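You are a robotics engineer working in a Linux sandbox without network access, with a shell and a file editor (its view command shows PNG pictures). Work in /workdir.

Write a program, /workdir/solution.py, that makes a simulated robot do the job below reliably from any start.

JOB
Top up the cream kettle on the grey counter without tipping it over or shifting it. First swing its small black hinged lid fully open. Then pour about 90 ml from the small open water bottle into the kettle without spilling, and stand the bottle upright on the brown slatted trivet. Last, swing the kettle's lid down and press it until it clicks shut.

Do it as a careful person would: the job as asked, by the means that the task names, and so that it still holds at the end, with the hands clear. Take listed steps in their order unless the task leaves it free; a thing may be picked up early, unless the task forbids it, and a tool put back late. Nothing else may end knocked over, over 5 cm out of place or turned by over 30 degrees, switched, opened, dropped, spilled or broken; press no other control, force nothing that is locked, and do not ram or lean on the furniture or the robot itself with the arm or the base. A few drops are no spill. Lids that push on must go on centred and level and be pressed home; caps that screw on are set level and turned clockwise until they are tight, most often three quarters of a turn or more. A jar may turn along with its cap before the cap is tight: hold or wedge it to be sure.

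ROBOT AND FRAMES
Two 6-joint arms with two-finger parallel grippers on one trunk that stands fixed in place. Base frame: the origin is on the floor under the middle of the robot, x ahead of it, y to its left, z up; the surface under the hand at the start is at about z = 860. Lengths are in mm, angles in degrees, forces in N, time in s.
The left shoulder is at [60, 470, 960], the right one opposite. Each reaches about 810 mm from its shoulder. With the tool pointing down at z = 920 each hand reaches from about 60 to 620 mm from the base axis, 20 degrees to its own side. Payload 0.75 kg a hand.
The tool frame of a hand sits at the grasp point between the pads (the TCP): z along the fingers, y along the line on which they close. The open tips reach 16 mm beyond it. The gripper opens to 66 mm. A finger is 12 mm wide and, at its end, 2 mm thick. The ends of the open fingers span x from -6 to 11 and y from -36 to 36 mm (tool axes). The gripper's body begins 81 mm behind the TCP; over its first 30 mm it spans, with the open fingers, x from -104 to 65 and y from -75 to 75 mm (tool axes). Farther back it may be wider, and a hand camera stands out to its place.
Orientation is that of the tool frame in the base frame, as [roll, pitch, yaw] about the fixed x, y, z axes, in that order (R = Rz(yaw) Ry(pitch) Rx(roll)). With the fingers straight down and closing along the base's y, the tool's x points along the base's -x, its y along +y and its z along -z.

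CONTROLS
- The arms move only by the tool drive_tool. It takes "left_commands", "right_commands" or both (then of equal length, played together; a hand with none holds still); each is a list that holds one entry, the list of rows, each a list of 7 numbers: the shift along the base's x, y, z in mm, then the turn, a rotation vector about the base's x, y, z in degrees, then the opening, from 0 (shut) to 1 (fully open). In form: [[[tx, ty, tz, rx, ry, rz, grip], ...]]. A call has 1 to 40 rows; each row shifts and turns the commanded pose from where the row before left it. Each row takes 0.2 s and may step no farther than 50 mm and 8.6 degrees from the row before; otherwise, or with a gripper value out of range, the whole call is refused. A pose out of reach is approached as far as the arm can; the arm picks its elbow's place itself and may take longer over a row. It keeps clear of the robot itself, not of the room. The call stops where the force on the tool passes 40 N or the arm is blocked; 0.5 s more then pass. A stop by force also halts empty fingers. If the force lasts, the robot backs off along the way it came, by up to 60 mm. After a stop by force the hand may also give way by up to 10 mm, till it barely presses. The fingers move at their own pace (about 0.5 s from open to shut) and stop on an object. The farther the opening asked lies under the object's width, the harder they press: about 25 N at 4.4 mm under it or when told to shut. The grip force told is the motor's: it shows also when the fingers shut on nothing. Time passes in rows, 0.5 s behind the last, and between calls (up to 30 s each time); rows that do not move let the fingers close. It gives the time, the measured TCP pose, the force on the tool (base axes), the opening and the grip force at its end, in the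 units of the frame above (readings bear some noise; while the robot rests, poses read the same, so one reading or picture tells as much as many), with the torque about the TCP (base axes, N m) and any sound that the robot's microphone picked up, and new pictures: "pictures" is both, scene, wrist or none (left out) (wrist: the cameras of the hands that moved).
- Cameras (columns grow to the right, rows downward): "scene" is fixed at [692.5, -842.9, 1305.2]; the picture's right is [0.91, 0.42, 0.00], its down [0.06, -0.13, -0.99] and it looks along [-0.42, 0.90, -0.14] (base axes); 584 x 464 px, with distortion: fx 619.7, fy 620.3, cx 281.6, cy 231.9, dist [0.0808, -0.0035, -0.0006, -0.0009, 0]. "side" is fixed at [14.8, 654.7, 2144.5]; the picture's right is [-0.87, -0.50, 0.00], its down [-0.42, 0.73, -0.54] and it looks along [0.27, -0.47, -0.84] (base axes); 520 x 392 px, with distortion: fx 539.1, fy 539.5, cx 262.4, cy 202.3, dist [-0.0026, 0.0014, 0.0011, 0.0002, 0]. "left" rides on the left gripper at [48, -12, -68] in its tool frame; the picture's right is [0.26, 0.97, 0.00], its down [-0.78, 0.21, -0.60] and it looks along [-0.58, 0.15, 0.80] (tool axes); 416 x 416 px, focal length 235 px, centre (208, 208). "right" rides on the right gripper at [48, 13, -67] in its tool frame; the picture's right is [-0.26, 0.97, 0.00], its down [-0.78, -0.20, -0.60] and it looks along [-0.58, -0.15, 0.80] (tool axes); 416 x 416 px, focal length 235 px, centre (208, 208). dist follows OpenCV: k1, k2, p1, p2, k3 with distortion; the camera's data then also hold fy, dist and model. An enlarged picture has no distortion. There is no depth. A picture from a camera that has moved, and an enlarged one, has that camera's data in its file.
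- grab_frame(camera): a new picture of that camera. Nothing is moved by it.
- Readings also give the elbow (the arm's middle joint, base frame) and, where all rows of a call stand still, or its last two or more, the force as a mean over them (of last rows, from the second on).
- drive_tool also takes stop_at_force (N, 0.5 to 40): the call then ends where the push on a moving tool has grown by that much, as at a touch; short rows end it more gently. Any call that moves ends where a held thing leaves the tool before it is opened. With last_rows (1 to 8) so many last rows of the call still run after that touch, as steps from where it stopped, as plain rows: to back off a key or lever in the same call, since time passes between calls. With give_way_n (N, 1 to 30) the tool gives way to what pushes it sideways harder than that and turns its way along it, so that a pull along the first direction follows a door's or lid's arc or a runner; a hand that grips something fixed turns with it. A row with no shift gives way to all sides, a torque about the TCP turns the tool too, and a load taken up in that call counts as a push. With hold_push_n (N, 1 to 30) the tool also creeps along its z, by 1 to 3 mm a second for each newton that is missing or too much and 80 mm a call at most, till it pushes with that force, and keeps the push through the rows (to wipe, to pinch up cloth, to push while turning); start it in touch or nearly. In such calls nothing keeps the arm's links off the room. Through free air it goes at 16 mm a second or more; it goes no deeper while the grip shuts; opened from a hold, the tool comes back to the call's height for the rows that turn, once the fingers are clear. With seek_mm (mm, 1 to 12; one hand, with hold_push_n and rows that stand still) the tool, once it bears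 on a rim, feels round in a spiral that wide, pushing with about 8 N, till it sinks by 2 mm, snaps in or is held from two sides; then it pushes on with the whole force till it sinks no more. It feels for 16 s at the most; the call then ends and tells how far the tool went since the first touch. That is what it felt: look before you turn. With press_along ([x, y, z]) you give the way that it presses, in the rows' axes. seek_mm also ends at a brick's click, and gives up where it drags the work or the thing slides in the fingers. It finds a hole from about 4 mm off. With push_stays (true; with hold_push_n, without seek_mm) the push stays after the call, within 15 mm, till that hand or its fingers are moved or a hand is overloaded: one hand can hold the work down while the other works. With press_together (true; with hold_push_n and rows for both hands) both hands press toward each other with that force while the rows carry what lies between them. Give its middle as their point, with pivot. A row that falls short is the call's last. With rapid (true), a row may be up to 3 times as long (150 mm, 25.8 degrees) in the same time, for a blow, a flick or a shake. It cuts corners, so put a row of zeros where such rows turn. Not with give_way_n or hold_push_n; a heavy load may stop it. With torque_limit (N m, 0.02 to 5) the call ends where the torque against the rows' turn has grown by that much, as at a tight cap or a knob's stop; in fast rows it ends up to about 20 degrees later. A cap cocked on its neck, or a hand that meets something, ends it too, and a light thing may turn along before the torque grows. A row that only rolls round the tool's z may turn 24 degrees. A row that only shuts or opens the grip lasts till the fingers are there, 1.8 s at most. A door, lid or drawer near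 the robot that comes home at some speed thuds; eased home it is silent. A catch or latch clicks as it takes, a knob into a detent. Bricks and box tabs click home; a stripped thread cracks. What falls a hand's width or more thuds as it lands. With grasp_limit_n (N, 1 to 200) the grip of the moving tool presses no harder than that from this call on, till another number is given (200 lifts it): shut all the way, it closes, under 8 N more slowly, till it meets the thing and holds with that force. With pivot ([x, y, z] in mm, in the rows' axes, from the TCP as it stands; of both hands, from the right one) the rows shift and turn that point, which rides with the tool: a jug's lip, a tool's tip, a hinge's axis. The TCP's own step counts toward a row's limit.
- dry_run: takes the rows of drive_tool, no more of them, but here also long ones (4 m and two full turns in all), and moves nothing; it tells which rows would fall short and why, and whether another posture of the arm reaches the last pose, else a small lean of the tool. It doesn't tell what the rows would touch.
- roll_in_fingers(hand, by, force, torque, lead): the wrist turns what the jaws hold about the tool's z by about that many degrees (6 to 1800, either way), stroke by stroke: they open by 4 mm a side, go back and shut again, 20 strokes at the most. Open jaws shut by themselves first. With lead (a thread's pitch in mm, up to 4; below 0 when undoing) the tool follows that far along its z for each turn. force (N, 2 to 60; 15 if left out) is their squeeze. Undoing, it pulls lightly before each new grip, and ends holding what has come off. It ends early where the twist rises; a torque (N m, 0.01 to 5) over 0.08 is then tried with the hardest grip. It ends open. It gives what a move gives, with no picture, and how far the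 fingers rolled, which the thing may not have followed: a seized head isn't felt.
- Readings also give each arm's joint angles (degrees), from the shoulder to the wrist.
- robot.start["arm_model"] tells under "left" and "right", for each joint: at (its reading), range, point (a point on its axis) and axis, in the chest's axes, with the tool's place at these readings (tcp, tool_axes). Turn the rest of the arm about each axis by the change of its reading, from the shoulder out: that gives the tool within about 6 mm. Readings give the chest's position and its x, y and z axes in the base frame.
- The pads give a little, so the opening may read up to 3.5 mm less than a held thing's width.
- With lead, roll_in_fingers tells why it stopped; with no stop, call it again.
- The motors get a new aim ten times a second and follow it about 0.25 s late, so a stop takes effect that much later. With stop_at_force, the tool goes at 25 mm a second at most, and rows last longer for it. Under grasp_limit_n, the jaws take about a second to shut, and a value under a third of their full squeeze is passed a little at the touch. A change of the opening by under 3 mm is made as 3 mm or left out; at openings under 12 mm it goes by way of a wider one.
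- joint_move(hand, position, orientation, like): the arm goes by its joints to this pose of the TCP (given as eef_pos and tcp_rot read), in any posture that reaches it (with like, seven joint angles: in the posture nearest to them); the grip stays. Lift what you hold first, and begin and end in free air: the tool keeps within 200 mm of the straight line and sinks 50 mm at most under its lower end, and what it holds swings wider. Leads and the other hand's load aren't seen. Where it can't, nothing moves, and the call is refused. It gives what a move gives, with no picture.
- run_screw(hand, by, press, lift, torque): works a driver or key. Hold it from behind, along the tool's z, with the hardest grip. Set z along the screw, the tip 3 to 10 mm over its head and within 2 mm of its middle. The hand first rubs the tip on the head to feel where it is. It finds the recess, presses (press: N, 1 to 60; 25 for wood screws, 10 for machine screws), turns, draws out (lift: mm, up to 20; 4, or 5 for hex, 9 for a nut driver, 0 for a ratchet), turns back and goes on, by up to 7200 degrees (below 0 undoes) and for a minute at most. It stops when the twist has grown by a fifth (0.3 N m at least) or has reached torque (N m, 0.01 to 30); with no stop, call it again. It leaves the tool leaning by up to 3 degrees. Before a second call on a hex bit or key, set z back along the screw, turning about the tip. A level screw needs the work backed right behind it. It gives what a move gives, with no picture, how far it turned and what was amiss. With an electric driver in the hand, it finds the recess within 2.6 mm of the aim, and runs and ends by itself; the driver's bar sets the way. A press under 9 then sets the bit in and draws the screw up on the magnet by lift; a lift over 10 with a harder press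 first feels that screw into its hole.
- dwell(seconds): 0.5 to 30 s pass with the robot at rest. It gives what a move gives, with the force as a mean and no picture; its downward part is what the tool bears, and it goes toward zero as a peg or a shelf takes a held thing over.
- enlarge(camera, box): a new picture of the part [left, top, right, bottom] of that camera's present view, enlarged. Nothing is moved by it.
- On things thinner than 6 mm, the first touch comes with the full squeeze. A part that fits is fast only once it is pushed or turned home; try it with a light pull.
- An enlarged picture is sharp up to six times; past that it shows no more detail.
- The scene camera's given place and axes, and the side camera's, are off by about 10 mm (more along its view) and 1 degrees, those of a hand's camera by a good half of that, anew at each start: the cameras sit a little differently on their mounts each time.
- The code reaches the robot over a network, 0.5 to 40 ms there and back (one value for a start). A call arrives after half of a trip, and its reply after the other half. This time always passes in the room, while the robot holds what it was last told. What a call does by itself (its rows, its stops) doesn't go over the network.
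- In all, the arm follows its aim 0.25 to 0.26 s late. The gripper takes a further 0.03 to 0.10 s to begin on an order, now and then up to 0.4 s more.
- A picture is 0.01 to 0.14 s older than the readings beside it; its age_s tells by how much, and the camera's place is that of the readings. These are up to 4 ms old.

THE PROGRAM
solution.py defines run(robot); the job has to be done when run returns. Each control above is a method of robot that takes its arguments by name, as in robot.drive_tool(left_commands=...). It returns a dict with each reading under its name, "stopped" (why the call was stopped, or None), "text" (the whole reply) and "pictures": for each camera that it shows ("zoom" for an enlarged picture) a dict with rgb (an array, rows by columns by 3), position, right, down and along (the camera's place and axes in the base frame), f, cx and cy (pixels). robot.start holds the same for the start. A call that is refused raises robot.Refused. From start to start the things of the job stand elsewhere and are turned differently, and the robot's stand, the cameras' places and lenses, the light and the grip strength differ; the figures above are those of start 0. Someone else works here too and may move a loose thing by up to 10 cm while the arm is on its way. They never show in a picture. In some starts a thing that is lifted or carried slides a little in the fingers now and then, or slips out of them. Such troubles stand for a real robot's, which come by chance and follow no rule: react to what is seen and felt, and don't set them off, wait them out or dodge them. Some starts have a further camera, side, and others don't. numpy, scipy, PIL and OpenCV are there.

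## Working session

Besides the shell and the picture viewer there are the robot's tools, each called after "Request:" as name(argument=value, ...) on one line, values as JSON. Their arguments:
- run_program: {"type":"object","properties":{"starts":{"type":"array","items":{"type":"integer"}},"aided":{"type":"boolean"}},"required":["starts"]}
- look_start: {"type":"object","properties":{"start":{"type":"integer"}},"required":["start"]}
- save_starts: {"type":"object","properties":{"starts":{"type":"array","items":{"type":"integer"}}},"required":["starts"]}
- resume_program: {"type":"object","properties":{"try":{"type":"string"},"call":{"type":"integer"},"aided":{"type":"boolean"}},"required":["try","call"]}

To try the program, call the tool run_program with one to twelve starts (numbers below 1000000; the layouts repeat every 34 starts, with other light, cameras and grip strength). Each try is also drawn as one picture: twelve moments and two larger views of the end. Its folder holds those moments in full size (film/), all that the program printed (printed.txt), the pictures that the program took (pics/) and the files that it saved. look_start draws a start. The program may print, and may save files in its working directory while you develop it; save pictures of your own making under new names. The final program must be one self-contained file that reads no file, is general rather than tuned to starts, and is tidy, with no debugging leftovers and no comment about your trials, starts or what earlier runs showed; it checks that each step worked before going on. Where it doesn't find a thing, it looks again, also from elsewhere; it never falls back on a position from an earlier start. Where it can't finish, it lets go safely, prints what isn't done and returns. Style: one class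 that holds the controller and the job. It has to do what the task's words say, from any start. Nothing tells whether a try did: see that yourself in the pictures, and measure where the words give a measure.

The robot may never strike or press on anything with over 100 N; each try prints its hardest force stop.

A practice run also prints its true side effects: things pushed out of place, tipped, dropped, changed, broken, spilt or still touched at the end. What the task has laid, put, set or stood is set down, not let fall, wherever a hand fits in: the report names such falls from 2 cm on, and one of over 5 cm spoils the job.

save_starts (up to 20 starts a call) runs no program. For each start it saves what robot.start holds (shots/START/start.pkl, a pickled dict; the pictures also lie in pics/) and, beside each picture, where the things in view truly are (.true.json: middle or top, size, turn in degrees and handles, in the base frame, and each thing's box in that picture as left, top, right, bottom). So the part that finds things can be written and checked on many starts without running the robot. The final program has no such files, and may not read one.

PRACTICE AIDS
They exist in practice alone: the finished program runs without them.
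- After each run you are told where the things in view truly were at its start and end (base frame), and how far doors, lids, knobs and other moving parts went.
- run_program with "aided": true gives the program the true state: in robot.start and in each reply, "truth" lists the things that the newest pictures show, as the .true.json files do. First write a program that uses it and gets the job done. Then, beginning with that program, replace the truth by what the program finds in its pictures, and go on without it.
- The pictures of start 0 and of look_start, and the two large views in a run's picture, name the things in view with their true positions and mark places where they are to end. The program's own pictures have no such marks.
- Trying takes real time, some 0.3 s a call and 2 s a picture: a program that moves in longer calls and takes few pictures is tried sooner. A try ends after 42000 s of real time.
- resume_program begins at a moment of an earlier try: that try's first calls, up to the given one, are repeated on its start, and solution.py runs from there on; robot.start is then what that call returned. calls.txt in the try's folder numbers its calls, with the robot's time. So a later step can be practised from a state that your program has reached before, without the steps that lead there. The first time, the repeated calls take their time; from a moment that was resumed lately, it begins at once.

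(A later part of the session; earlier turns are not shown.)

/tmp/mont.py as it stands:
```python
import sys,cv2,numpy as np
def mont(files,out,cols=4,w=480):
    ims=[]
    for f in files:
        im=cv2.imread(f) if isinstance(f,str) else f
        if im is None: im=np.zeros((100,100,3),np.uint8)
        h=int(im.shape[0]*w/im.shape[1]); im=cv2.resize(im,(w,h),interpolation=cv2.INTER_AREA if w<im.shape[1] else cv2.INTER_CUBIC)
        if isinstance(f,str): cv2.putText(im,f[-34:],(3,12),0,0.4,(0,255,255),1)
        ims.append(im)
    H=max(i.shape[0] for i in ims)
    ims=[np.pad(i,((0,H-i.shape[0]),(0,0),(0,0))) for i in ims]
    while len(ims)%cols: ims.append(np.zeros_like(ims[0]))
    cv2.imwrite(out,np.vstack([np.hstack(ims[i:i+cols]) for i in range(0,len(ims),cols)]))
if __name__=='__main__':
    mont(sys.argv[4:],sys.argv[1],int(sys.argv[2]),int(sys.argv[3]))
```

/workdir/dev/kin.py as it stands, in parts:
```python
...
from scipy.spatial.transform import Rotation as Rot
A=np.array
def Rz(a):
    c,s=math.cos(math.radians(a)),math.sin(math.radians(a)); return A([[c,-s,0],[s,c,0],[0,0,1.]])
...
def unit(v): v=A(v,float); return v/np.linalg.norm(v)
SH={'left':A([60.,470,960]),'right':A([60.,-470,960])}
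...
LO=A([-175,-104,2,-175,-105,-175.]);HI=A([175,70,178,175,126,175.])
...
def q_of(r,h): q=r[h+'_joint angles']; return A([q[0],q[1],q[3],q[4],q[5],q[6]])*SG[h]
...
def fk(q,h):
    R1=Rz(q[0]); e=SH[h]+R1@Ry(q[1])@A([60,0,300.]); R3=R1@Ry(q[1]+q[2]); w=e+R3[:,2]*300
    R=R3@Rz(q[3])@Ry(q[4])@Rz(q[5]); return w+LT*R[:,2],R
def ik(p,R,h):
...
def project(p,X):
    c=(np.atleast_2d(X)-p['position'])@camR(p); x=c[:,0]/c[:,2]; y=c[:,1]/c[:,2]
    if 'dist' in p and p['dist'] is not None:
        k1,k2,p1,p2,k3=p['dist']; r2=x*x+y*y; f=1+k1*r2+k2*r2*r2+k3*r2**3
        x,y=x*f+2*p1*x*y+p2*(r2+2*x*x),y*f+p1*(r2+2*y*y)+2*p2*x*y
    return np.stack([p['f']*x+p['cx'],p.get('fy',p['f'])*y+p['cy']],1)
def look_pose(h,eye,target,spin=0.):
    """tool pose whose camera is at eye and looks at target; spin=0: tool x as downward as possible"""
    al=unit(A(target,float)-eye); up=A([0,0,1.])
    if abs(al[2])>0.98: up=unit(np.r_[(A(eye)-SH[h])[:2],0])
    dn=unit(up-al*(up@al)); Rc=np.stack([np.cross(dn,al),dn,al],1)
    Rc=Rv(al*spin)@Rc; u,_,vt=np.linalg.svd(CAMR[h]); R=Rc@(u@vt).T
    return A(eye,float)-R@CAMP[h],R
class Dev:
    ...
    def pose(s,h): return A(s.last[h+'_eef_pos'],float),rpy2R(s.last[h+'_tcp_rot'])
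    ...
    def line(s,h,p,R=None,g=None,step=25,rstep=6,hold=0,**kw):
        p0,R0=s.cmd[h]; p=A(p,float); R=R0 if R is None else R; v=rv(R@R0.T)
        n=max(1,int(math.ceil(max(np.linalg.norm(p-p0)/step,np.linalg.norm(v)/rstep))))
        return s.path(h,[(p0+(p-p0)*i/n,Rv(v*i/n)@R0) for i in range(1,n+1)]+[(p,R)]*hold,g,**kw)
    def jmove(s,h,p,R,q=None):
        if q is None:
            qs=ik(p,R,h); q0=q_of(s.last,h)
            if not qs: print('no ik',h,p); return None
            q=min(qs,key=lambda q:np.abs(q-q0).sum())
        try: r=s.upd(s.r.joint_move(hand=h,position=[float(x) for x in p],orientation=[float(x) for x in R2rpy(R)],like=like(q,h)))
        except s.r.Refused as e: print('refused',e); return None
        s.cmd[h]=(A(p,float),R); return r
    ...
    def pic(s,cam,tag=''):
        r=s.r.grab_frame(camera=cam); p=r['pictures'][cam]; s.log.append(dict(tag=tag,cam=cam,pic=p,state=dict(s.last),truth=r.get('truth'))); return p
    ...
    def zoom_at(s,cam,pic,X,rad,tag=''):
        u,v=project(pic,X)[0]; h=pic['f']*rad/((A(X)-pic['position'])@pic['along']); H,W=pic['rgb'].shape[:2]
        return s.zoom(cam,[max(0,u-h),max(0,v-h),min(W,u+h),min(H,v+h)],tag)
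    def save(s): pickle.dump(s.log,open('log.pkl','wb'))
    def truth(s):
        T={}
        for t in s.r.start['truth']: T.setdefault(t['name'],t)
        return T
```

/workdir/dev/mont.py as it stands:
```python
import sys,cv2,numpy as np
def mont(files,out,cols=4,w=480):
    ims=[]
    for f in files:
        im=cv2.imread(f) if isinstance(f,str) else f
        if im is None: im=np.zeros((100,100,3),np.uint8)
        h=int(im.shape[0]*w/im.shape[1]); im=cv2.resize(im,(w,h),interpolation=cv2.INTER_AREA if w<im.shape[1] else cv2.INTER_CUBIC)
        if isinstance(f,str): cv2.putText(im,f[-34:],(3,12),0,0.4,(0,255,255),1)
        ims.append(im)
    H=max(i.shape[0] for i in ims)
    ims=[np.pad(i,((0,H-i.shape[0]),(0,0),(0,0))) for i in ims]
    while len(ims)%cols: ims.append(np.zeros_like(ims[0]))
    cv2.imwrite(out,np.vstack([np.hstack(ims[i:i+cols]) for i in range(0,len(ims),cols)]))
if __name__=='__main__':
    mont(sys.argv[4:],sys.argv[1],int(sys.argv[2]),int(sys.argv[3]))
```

View /tmp/a.png

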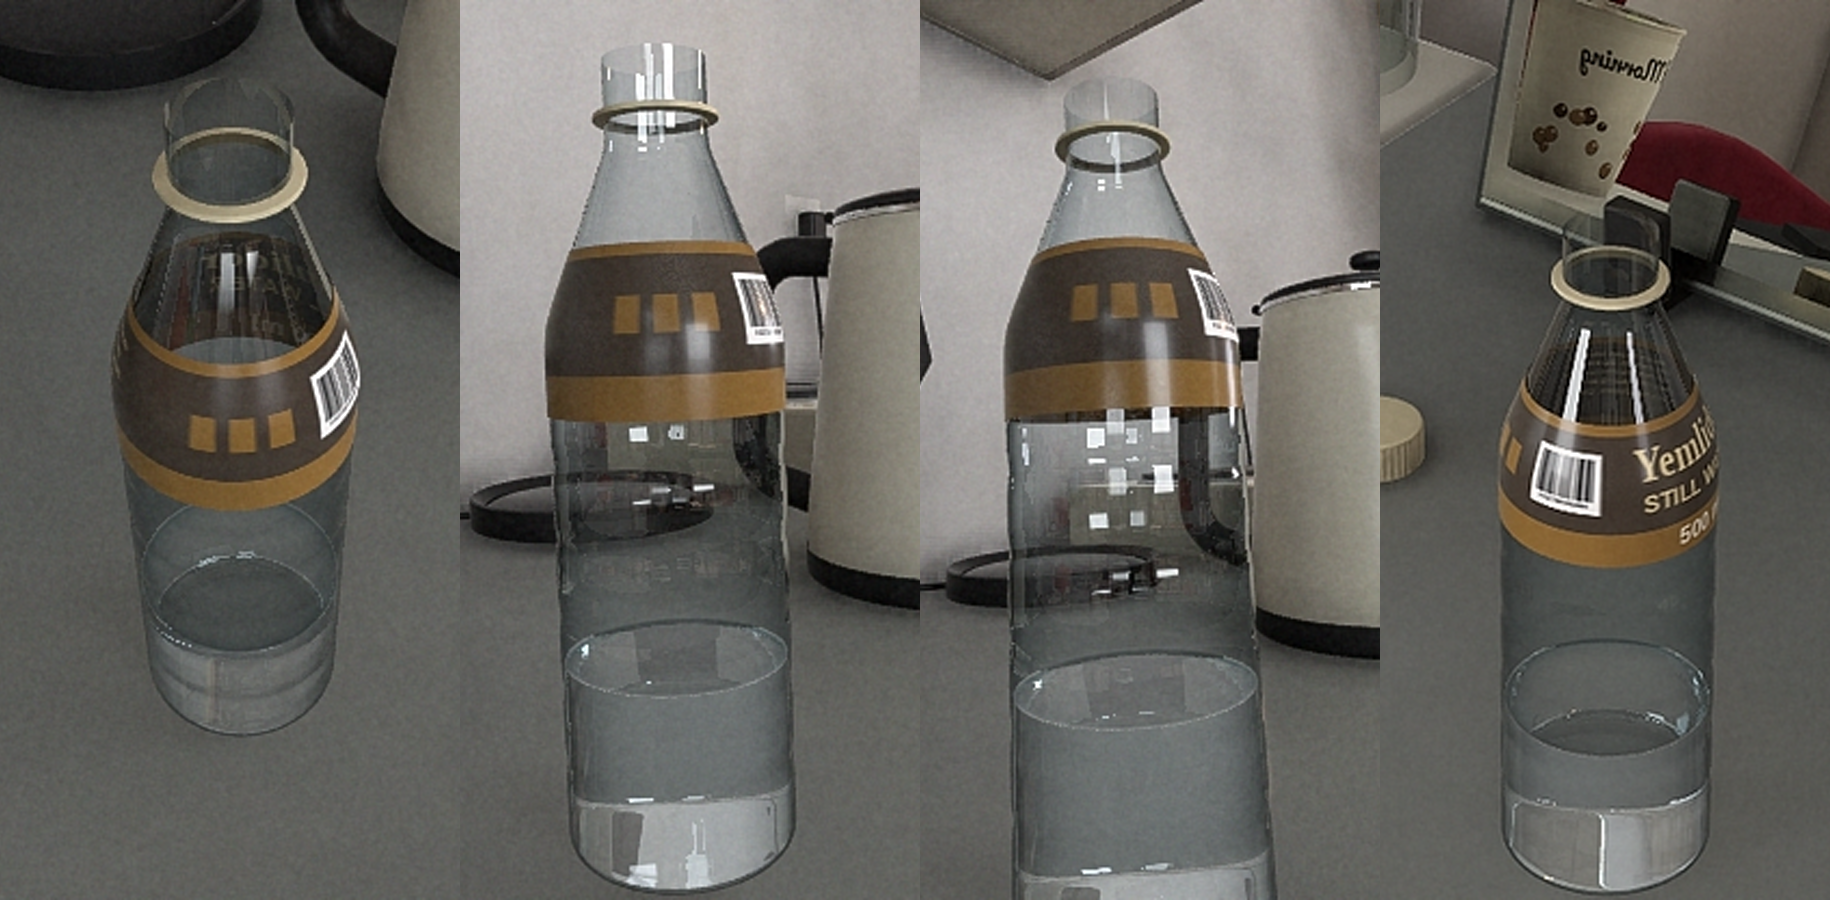

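```bash
cd /workdir/dev; cat > rect.py <<'E'
from kin import *
def rect(p,O,ex,ez,xr,zr,s=4,grid=10):
    xs=np.arange(xr[0],xr[1],1/s); zs=np.arange(zr[1],zr[0],-1/s); X,Z=np.meshgrid(xs,zs)
    P=O+X.reshape(-1,1)*ex+Z.reshape(-1,1)*ez; uv=project(p,P).astype(np.float32)-0.5
    im=cv2.remap(p['rgb'][:,:,::-1].copy(),uv[:,0].reshape(X.shape),uv[:,1].reshape(X.shape),cv2.INTER_CUBIC)
    im=(255*(im/255.)**0.7).astype(np.uint8); o=im.copy()
    for x in range(int(np.ceil(xr[0]/grid))*grid,int(xr[1]),grid):
        cv2.line(o,(int((x-xr[0])*s),0),(int((x-xr[0])*s),im.shape[0]),(0,255,0) if x%50==0 else (255,255,0),1)
    for z in range(int(np.ceil(zr[0]/grid))*grid,int(zr[1]),grid):
        cv2.line(o,(0,int((zr[1]-z)*s)),(im.shape[1],int((zr[1]-z)*s)),(0,255,0) if z%50==0 else (255,255,0),1)
    im=cv2.addWeighted(im,.75,o,.25,0)
    for x in range(int(np.ceil(xr[0]/20))*20,int(xr[1]),20): cv2.putText(im,str(x),(int((x-xr[0])*s)-8,12),0,.4,(0,0,255),1)
    for z in range(int(np.ceil(zr[0]/20))*20,int(zr[1]),20): cv2.putText(im,str(z),(0,int((zr[1]-z)*s)+4),0,.4,(0,0,255),1)
    return im
if __name__=='__main__':
    L=pickle.load(open('../runs/004_start5/log.pkl','rb'))
    p=L[1]['pic']; O=A([532,-242,860.]); ex=Rz(6)[:,0]
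    a=rect(p,O,ex,A([0,0,1.]),(-110,160),(-30,240),4)
    p=L[11]['pic']; O=A([475,46,860.]); ex=unit(np.cross(O-p['position'],[0,0,1]))
    b=rect(p,O,ex,A([0,0,1.]),(-60,60),(-30,240),4)
    cv2.imwrite('/tmp/a.png',np.hstack([a,b]))
E
python3 rect.py
```

```text
(no output)
```

View /tmp/a.png

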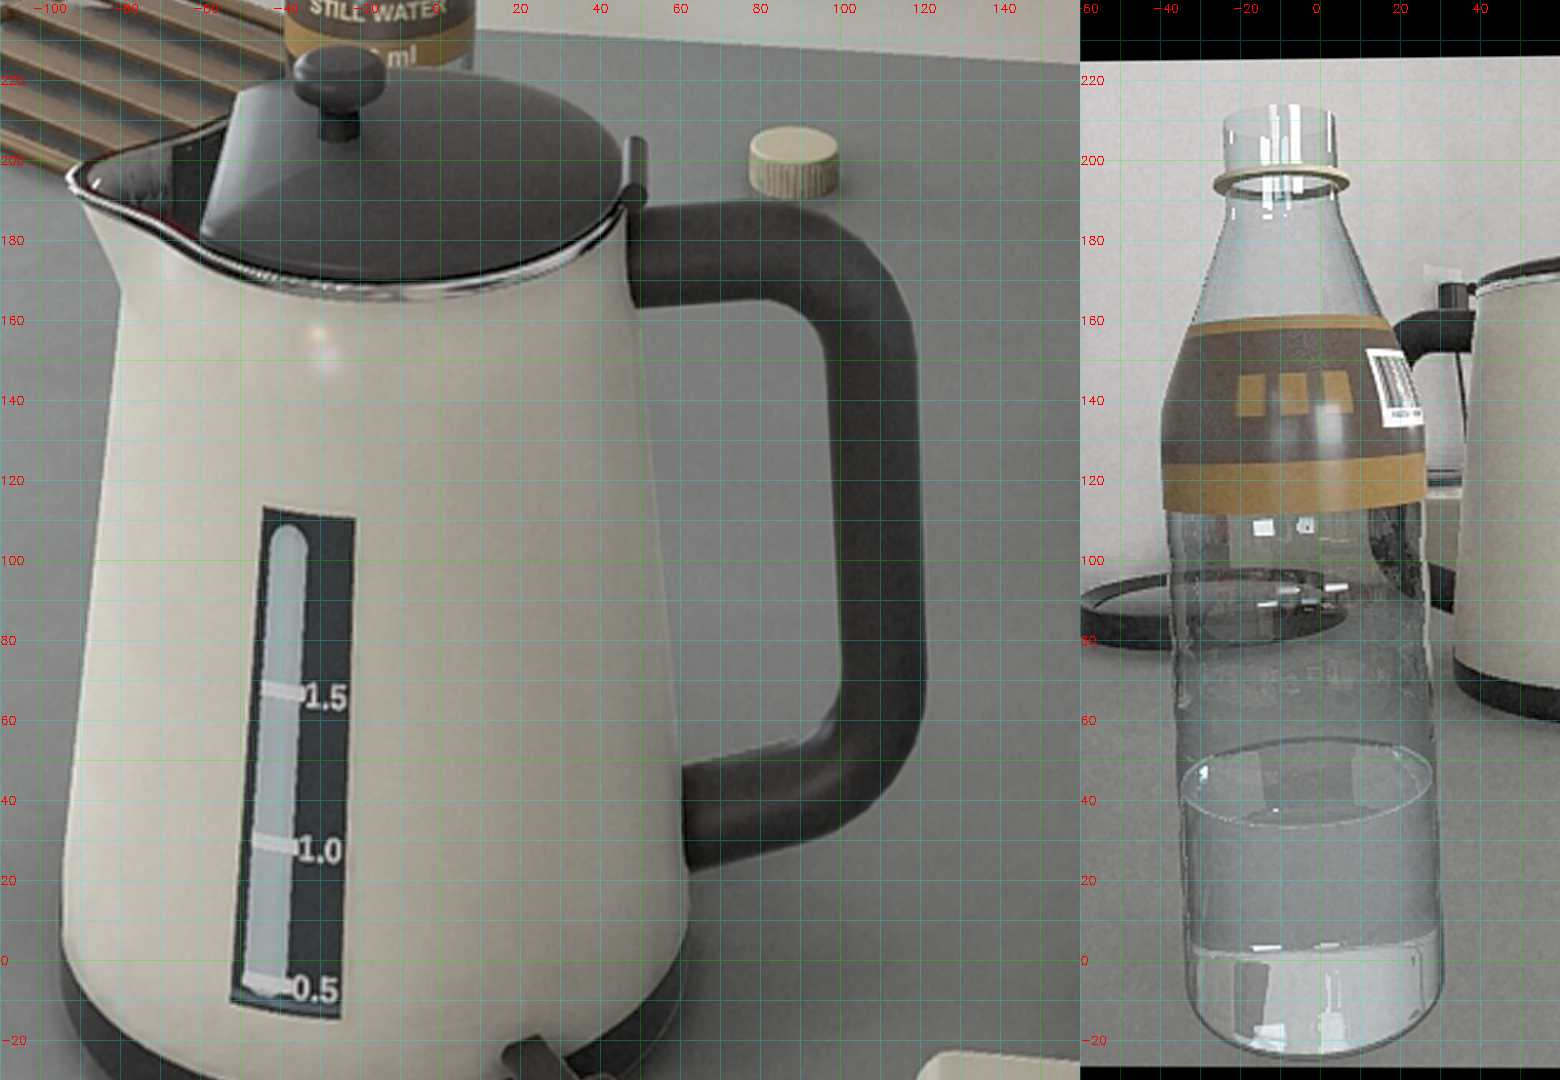

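```bash
cd /workdir/dev; cat >> kin.py <<'E'
def hand_pts(p,R):
    L=A([[0,33,16],[0,-33,16],[0,45,-40],[0,-45,-40],[0,75,-90],[0,-75,-90],[-104,0,-85],[-104,0,-130],[65,0,-70],[0,0,-200.]])
    return p+L@R.T
def clear_of(P,T):
    K=A(T['kettle lid']['centre']); B=A(T['small water bottle']['centre']); c=[]
    for C,r,top in ((K,140,1095),(B,35,1070)):
        dr=np.linalg.norm(P[:,:2]-C[:2],axis=1)-r; dz=P[:,2]-top
        c.append(np.where((dr>0)&(dz>0),np.hypot(dr,dz),np.maximum(dr,dz)).min())
    return min(c+[P[:,2].min()-870,(700-P[:,0]).min(),(540-P[P[:,0]>430][:,1]).min() if (P[:,0]>430).any() else 99,1480-P[:,2].max()])
E
cat > e2.py <<'E'
def run(robot):
    d=Dev(robot); T=d.truth(); rng=np.random.default_rng(1)
    K=A(T['kettle lid']['centre']); B=A(T['small water bottle']['centre'])
    for cam in ('scene','side'):
        for h in SH: d.zoom_at(cam,robot.start['pictures'][cam],d.pose(h)[0]+[0,0,90],150,'hand') if 0<project(robot.start['pictures'][cam],d.pose(h)[0]+[0,0,90])[0,0]<520 else None
    for h in ('right','left'):
        n=0; home=d.cmd[h]
        while n<22:
            tg=(K-[0,0,70] if h=='right' else (K-[0,0,70])*0.45+B*0.55)+rng.normal(0,15,3)
            az=math.atan2(*(SH[h]-tg)[1::-1])+rng.uniform(-1.2,1.2); el=rng.uniform(0.2,1.2); ds=rng.uniform(230,400)
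            eye=tg+ds*A([math.cos(az)*math.cos(el),math.sin(az)*math.cos(el),math.sin(el)])
            p,R=look_pose(h,eye,tg,rng.uniform(-60,60)); q0=q_of(d.last,h)
            qs=[q for q in ik(p,R,h) if np.all(q>LO+5) and np.all(q<HI-5)]
            if not qs: continue
            q=min(qs,key=lambda q:np.abs(q-q0).sum())
            if min(clear_of(hand_pts(*fk(q0+(q-q0)*s,h)),T) for s in np.linspace(0.1,1,15))<30: continue
            r=d.jmove(h,p,R,q)
            if not r: continue
            n+=1; d.pic(h,'cal'); d.log[-1].update(qcmd=q,qprev=q0)
            print(h,np.round(q),'dq',np.round(q-q0),'lag',np.round(q_of(d.last,h)-q,1),np.round(d.pose(h)[0]-fk(q_of(d.last,h),h)[0],1))
        d.jmove(h,*home)
    d.save()
E
sed -i 's/^A=np.array/A=np.array; np.set_printoptions(suppress=True,linewidth=200)/' kin.py; cat kin.py e2.py > ../solution.py
```

```text
(no output)
```

Request:
run_program(starts=[13,0], aided=true)

```text
start 13: the program ran to its end; ended at 94 s after 94 calls; force stops 0; side effects: none; picture: runs/005_start13/film.png
truly, at the start (base frame, mm): kettle lid middle [395.0, -136.0, 1059.0], turned to -0.0 degrees (shut 0.0, open 82.0); small water bottle middle [459.0, 32.0, 964.0], turned 1.0 degrees; kettle middle [369.0, -147.0, 958.0], turned -156.0 degrees; metal trivet middle [399.0, 201.0, 864.0], turned 37.0 degrees; paper cup middle [360.0, 550.0, 890.0], turned 0.0 degrees; bottle cap middle [500.0, 685.0, 1159.0], turned -10.0 degrees; plastic beaker middle [500.0, 685.0, 1145.0], turned 5.0 degrees; tall water bottle middle [500.0, 685.0, 1006.0], turned -10.0 degrees; coffee cup middle [526.0, -610.0, 888.0], turned -110.0 degrees; left hot plate heat dial middle [603.0, -435.0, 903.0], turned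 to 210.0 degrees (shut 210.0, open 0.0); bottle cap middle [535.0, 800.0, 1174.0], turned -40.0 degrees; coffee pot middle [489.0, -772.0, 918.0], turned -110.0 degrees; bottle cap middle [550.0, 280.0, 867.0], turned 0.0 degrees; grey-capped bottle middle [535.0, 800.0, 1014.0], turned -40.0 degrees; right hot plate heat dial middle [603.0, -665.0, 903.0], turned to 210.0 degrees (shut 210.0, open 0.0)
truly, at the end (base frame, mm): kettle lid middle [395.0, -136.0, 1059.0], turned to -0.0 degrees (shut 0.0, open 82.0); small water bottle middle [459.0, 32.0, 964.0], turned 1.0 degrees; kettle middle [369.0, -147.0, 958.0], turned -156.0 degrees; metal trivet middle [399.0, 201.0, 864.0], turned 37.0 degrees; paper cup middle [360.0, 550.0, 890.0], turned 0.0 degrees; plastic beaker middle [500.0, 685.0, 1145.0], turned 5.0 degrees; bottle cap middle [500.0, 685.0, 1159.0], turned -10.0 degrees; tall water bottle middle [500.0, 685.0, 1006.0], turned -10.0 degrees; coffee cup middle [526.0, -610.0, 888.0], turned -110.0 degrees; left hot plate heat dial middle [603.0, -435.0, 903.0], turned to 210.0 degrees (shut 210.0, open 0.0); bottle cap middle [535.0, 800.0, 1174.0], turned -40.0 degrees; bottle cap middle [550.0, 280.0, 867.0], turned 0.0 degrees; coffee pot middle [489.0, -772.0, 918.0], turned -110.0 degrees; grey-capped bottle middle [535.0, 800.0, 1014.0], turned -40.0 degrees; right hot plate heat dial middle [603.0, -665.0, 903.0], turned to 210.0 degrees (shut 210.0, open 0.0)
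truly, parts that move: kettle lid turns from 0 (shut) to 82 (open) degrees: -0 at the start, -0 to -0 on the way, -0 at the end; left hot plate heat dial turns from 210 (shut) to 0 (open) degrees: 210 at the start, 210 to 210 on the way, 210 at the end; right hot plate heat dial turns from 210 (shut) to 0 (open) degrees: 210 at the start, 210 to 210 on the way, 210 at the end; kettle switch turns from 0 (shut) to 14 (open) degrees: -0 at the start, -0 to -0 on the way, -0 at the end
-57. -12. 110.  10.  49.   6.] dq [ 24. -22.  36. -20. -44.  22.] lag [-0.3  1.8 -0.2  0.5  0.5 -0.4] [-0.5  0.2 -0. ]
left [-74.  -4.  95.  40.  77.  18.] dq [-16.   7. -14.  29.  28.  12.] lag [ 0.3  0.1  0.8 -0.8 -0.3  0.2] [-0.2  0.2  0.5]
left [-80.   6.  81.  19.  66. -82.] dq [  -7.    9.  -16.  -20.  -10. -101.] lag [0.2 0.4 0.7 0.  0.5 0.2] [-0.3  0.3  0.7]
left [-81.  15.  67.  40.  96.   9.] dq [ -1.   9. -14.  21.  29.  91.] lag [ 0.1  0.4  0.5 -0.6 -0.1 -0.1] [ 0.   0.4 -0. ]
left [-85.  23.  58.  29.  94. -56.] dq [ -4.   8. -10. -11.  -2. -65.] lag [ 0.2  0.3  0.8 -0.1  0.2  0.4] [-0.3  0.3  0.3]
left [-33.  32.  42. -32. 111.  17.] dq [ 51.   9. -17. -61.  17.  73.] lag [-0.3  0.6  0.2  0.7 -0.  -0.4] [-0.3  0.   0.2]
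left [-75.   7.  92.  25.  52. -57.] dq [-42. -26.  50.  56. -59. -73.] lag [ 0.2  2.4 -0.3 -0.5  0.5  0.4] [-0.   0.5  0.1]
left [-24.  14.  86. -52.  80.  46.] dq [ 51.   5.  -5. -76.  27. 102.] lag [-0.2  0.3  0.8  0.6 -0.3  0.1] [-0.2  0.3  0.9]
left [-14.  22.  67. -47.  71. 156.] dq [ 10.   8. -20.   4.  -9. 110.] lag [-0.2  0.3  0.9  0.3  0.  -0.1] [-0.4  0.3 -0.2]
left [-40. -17. 104. -16.  69.  27.] dq [ -26.  -39.   36.   30.   -2. -129.] lag [ 0.1  1.6 -0.3  0.1  0.4  0.3] [-0.3  0.1 -0.5]
left [-99.  13.  86.  39.  88. -55.] dq [-59.  29. -18.  55.  19. -82.] lag [ 0.3  0.2  0.7 -0.7 -0.3  0.7] [-0.1  0.1  0.5]
left [-89.  29.  70.  43.  83. -65.] dq [  9.  15. -16.   5.  -5. -11.] lag [-0.2  0.1  1.  -0.5  0.3  0.1] [0.2 0.4 0.1]
left [-87.   3. 108.  51.  65. -43.] dq [  3. -26.  37.   9. -18.  22.] lag [-0.1  2.2 -0.5 -0.6  0.4 -0.2] [0.1 0.7 0. ]
left [-36.  -8. 107. -17.  45.  77.] dq [ 51. -13.  -1. -67. -20. 120.] lag [-0.1  1.9  0.5  0.3  0.5 -0.1] [-0.7  0.2 -0.4]
left [-15.   5.  96. -47.  82.  69.] dq [ 21.  11. -11. -31.  37.  -8.] lag [-0.3  0.3  0.6  0.8 -0.3  0.3] [-0.3  0.4  0.1]
left [-18.  48.  35. -49. 110.  68.] dq [ -3.  43. -62.  -2.  28.  -1.] lag [ 0.2  0.4  1.1  0.4 -0.5  0.1] [-0.4 -0.1  0.6]
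left [-59. -15. 106. -15.  53. -33.] dq [ -41.  -63.   70.   34.  -56. -102.] lag [ 0.3  1.7 -0.2 -0.2  0.3  0.5] [-0.4  0.3 -0.2]
left [-81.   8. 107.  61.  66. -19.] dq [-23.  21.   1.  76.  13.  14.] lag [ 0.3  0.3 -0.2 -0.6 -0.3  0.1] [-0.3  0.3  0.3]
left [-73.   0.  98.  34.  63.  -2.] dq [  8.  -8.  -9. -27.  -3.  17.] lag [-0.1  2.1  0.9 -0.   0.2  0.1] [-0.   0.1  0.2]
left [-56.  13.  77.  -3.  71. -15.] dq [ 17.  11. -22. -37.   8. -14.] lag [-0.2  0.4  0.6  0.2  0.1  0.3] [-0.1  0.4 -0.3]

start 0: the program ran to its end; ended at 89 s after 94 calls; force stops 0; side effects: none; picture: runs/005_start0/film.png
truly, at the start (base frame, mm): kettle lid middle [423.0, -88.0, 1059.0], turned to -0.0 degrees (shut 0.0, open 82.0); small water bottle middle [582.0, 151.0, 964.0], turned 112.0 degrees; kettle middle [443.0, -68.0, 958.0], turned 46.0 degrees; metal trivet middle [405.0, 226.0, 864.0], turned -137.0 degrees; paper cup middle [360.0, 650.0, 890.0], turned 0.0 degrees; coffee cup middle [526.0, -510.0, 888.0], turned -110.0 degrees; coffee pot middle [489.0, -672.0, 918.0], turned -110.0 degrees; bottle cap middle [500.0, 785.0, 1159.0], turned -10.0 degrees; plastic beaker middle [500.0, 785.0, 1145.0], turned 5.0 degrees; bottle cap middle [550.0, 380.0, 867.0], turned 0.0 degrees; right hot plate heat dial middle [603.0, -565.0, 903.0], turned to 210.0 degrees (shut 210.0, open 0.0); tall water bottle middle [500.0, 785.0, 1006.0], turned -10.0 degrees; left hot plate heat dial middle [603.0, -335.0, 903.0], turned to 210.0 degrees (shut 210.0, open 0.0)
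truly, at the end (base frame, mm): kettle lid middle [423.0, -88.0, 1059.0], turned to -0.0 degrees (shut 0.0, open 82.0); small water bottle middle [582.0, 151.0, 964.0], turned 112.0 degrees; kettle middle [443.0, -68.0, 958.0], turned 46.0 degrees; metal trivet middle [405.0, 226.0, 864.0], turned -137.0 degrees; paper cup middle [360.0, 650.0, 890.0], turned 0.0 degrees; coffee cup middle [526.0, -510.0, 888.0], turned -110.0 degrees; coffee pot middle [489.0, -672.0, 918.0], turned -110.0 degrees; plastic beaker middle [500.0, 785.0, 1145.0], turned 5.0 degrees; bottle cap middle [500.0, 785.0, 1159.0], turned -10.0 degrees; bottle cap middle [550.0, 380.0, 867.0], turned 0.0 degrees; right hot plate heat dial middle [603.0, -565.0, 903.0], turned to 210.0 degrees (shut 210.0, open 0.0); tall water bottle middle [500.0, 785.0, 1006.0], turned -10.0 degrees; left hot plate heat dial middle [603.0, -335.0, 903.0], turned to 210.0 degrees (shut 210.0, open 0.0); wide glazed door handle middle [395.0, -868.0, 994.0], turned to -0.0 degrees (shut 0.0, open 35.0)
truly, parts that move: kettle lid turns from 0 (shut) to 82 (open) degrees: -0 at the start, -0 to -0 on the way, -0 at the end; right hot plate heat dial turns from 210 (shut) to 0 (open) degrees: 210 at the start, 210 to 210 on the way, 210 at the end; left hot plate heat dial turns from 210 (shut) to 0 (open) degrees: 210 at the start, 210 to 210 on the way, 210 at the end; wide glazed door handle turns from 0 (shut) to 35 (open) degrees: -0 at the start, -0 to -0 on the way, -0 at the end; kettle switch turns from 0 (shut) to 14 (open) degrees: -0 at the start, -0 to -0 on the way, -0 at the end; counter top drawer slides from 0 (shut) to 384 (open) mm: 0 at the start, 0 to 0 on the way, 0 at the end
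. -18. 106. -16.  69.  27.] dq [ 47. -40.  34. -60. -28.  55.] lag [-0.1  1.6 -0.3  0.3  0.4 -0. ] [-0.5 -0.2 -0.5]
left [-89.  11.  89.  38.  89. -57.] dq [-60.  28. -16.  54.  19. -84.] lag [ 0.3  0.1  0.9 -0.8 -0.3  0.5] [-0.2  0.5  0.2]
left [-77.   0. 111.  51.  65. -44.] dq [ 12. -11.  21.  13. -23.  12.] lag [-0.2  2.2 -0.6 -0.9  0.3  0.4] [0.1 0.6 0.1]
left [-24. -10. 109. -17.  45.  78.] dq [ 53. -12.  -2. -67. -21. 121.] lag [-0.1  2.   0.6  0.2  0.3  0.2] [-0.9  0.2 -0.3]
left [ -3.   3.  98. -47.  83.  70.] dq [ 22.  11. -11. -30.  37.  -8.] lag [-0.2  0.1  0.9  0.7 -0.4  0.4] [-0.5 -0.3  0.1]
left [ -7.  44.  42. -48. 108.  71.] dq [ -4.  40. -57.  -1.  26.   1.] lag [ 0.2  0.3  1.   0.5 -0.3  0.1] [-0.4 -0.2  0.5]
left [-48. -17. 108. -14.  53. -34.] dq [ -41.  -61.   65.   33.  -54. -105.] lag [ 0.2  1.9 -0.4 -0.2  0.6  0.3] [-0.1  0.7  0.2]
left [-71.   6. 109.  61.  67. -20.] dq [-23.  21.   2.  76.  13.  14.] lag [ 0.2  0.1 -0.1 -0.7 -0.2  0.2] [-0.   0.4 -0. ]
left [-63.  -3. 101.  34.  63.  -3.] dq [  8.  -8.  -8. -26.  -3.  17.] lag [-0.3  2.2  0.7  0.2  0.4 -0.1] [-0.2  0.3 -0.1]
left [-45.  11.  79.  -3.  70. -15.] dq [ 18.  11. -22. -38.   7. -12.] lag [-0.2  0.2  0.8  0.1  0.1  0.3] [-0.2  0.4  0.1]
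left [-72.  -5.  97.  35.  78.  -8.] dq [-27. -16.  17.  38.   7.   7.] lag [ 0.2  1.9 -0.  -0.5 -0.4 -0. ] [ 0.1  0.4 -0. ]
left [-36.   6.  88. -11.  57.  52.] dq [ 36.   9.  -8. -46. -20.  60.] lag [-0.3  0.3  0.6  0.5  0.7 -0.3] [-0.7 -0.   0.3]
left [-67.  -4.  92.  22.  74. -38.] dq [-31. -11.   3.  32.  16. -90.] lag [ 0.3  2.1 -0.3 -0.5 -0.1  0.3] [ 0.   0.6 -0.1]
left [-39.   7.  89.   1.  55.  41.] dq [ 28.  10.  -3. -20. -19.  79.] lag [-0.2  0.2  0.8  0.3  0.4 -0.1] [-0.3 -0.   0.4]
left [-24.   7.  81. -16.  59. 105.] dq [ 15.  -0.  -9. -18.   4.  64.] lag [-0.3  0.6  0.9  0.5 -0.2 -0.5] [-0.5  0.2  0.5]
left [-20. -19. 123. -23.  29. 122.] dq [  4. -27.  40.  -7. -30.  18.] lag [-0.1  1.8 -0.3 -0.2  0.6  0.5] [-0.1  0.2  0.3]
left [-19.  28.  52. -35. 102.  41.] dq [  1.  45. -70. -12.  72. -81.] lag [-0.3  0.3  0.8  0.6 -0.2  0.5] [-0.   0.2  0.4]
left [-25.  11.  71. -11.  68. 111.] dq [ -6. -17.  18.  23. -34.  70.] lag [ 0.2  2.6 -0.4 -0.1  0.6 -0.4] [-0.3  0.5 -0.3]
left [-62. -16. 106.  15.  63. -23.] dq [ -37.  -29.   35.   26.   -6. -133.] lag [ 0.1  1.8 -0.2 -0.1  0.4  0.1] [-0.2  0.3  0.3]
left [-57.  32.  24.   3. 113. -39.] dq [  5.  46. -81. -11.  49. -16.] lag [-0.1  0.5  0.5 -0.  -0.   0.5] [-0.3  0.4  0.2]
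```

```bash
cd /workdir; python3 dev/mont.py /tmp/a.png 6 320 $(ls runs/005_start13/pics/*.png | grep -v 000_ | awk 'NR<=4 || NR%3==0' | head -18)
```

```text
(no output)
```

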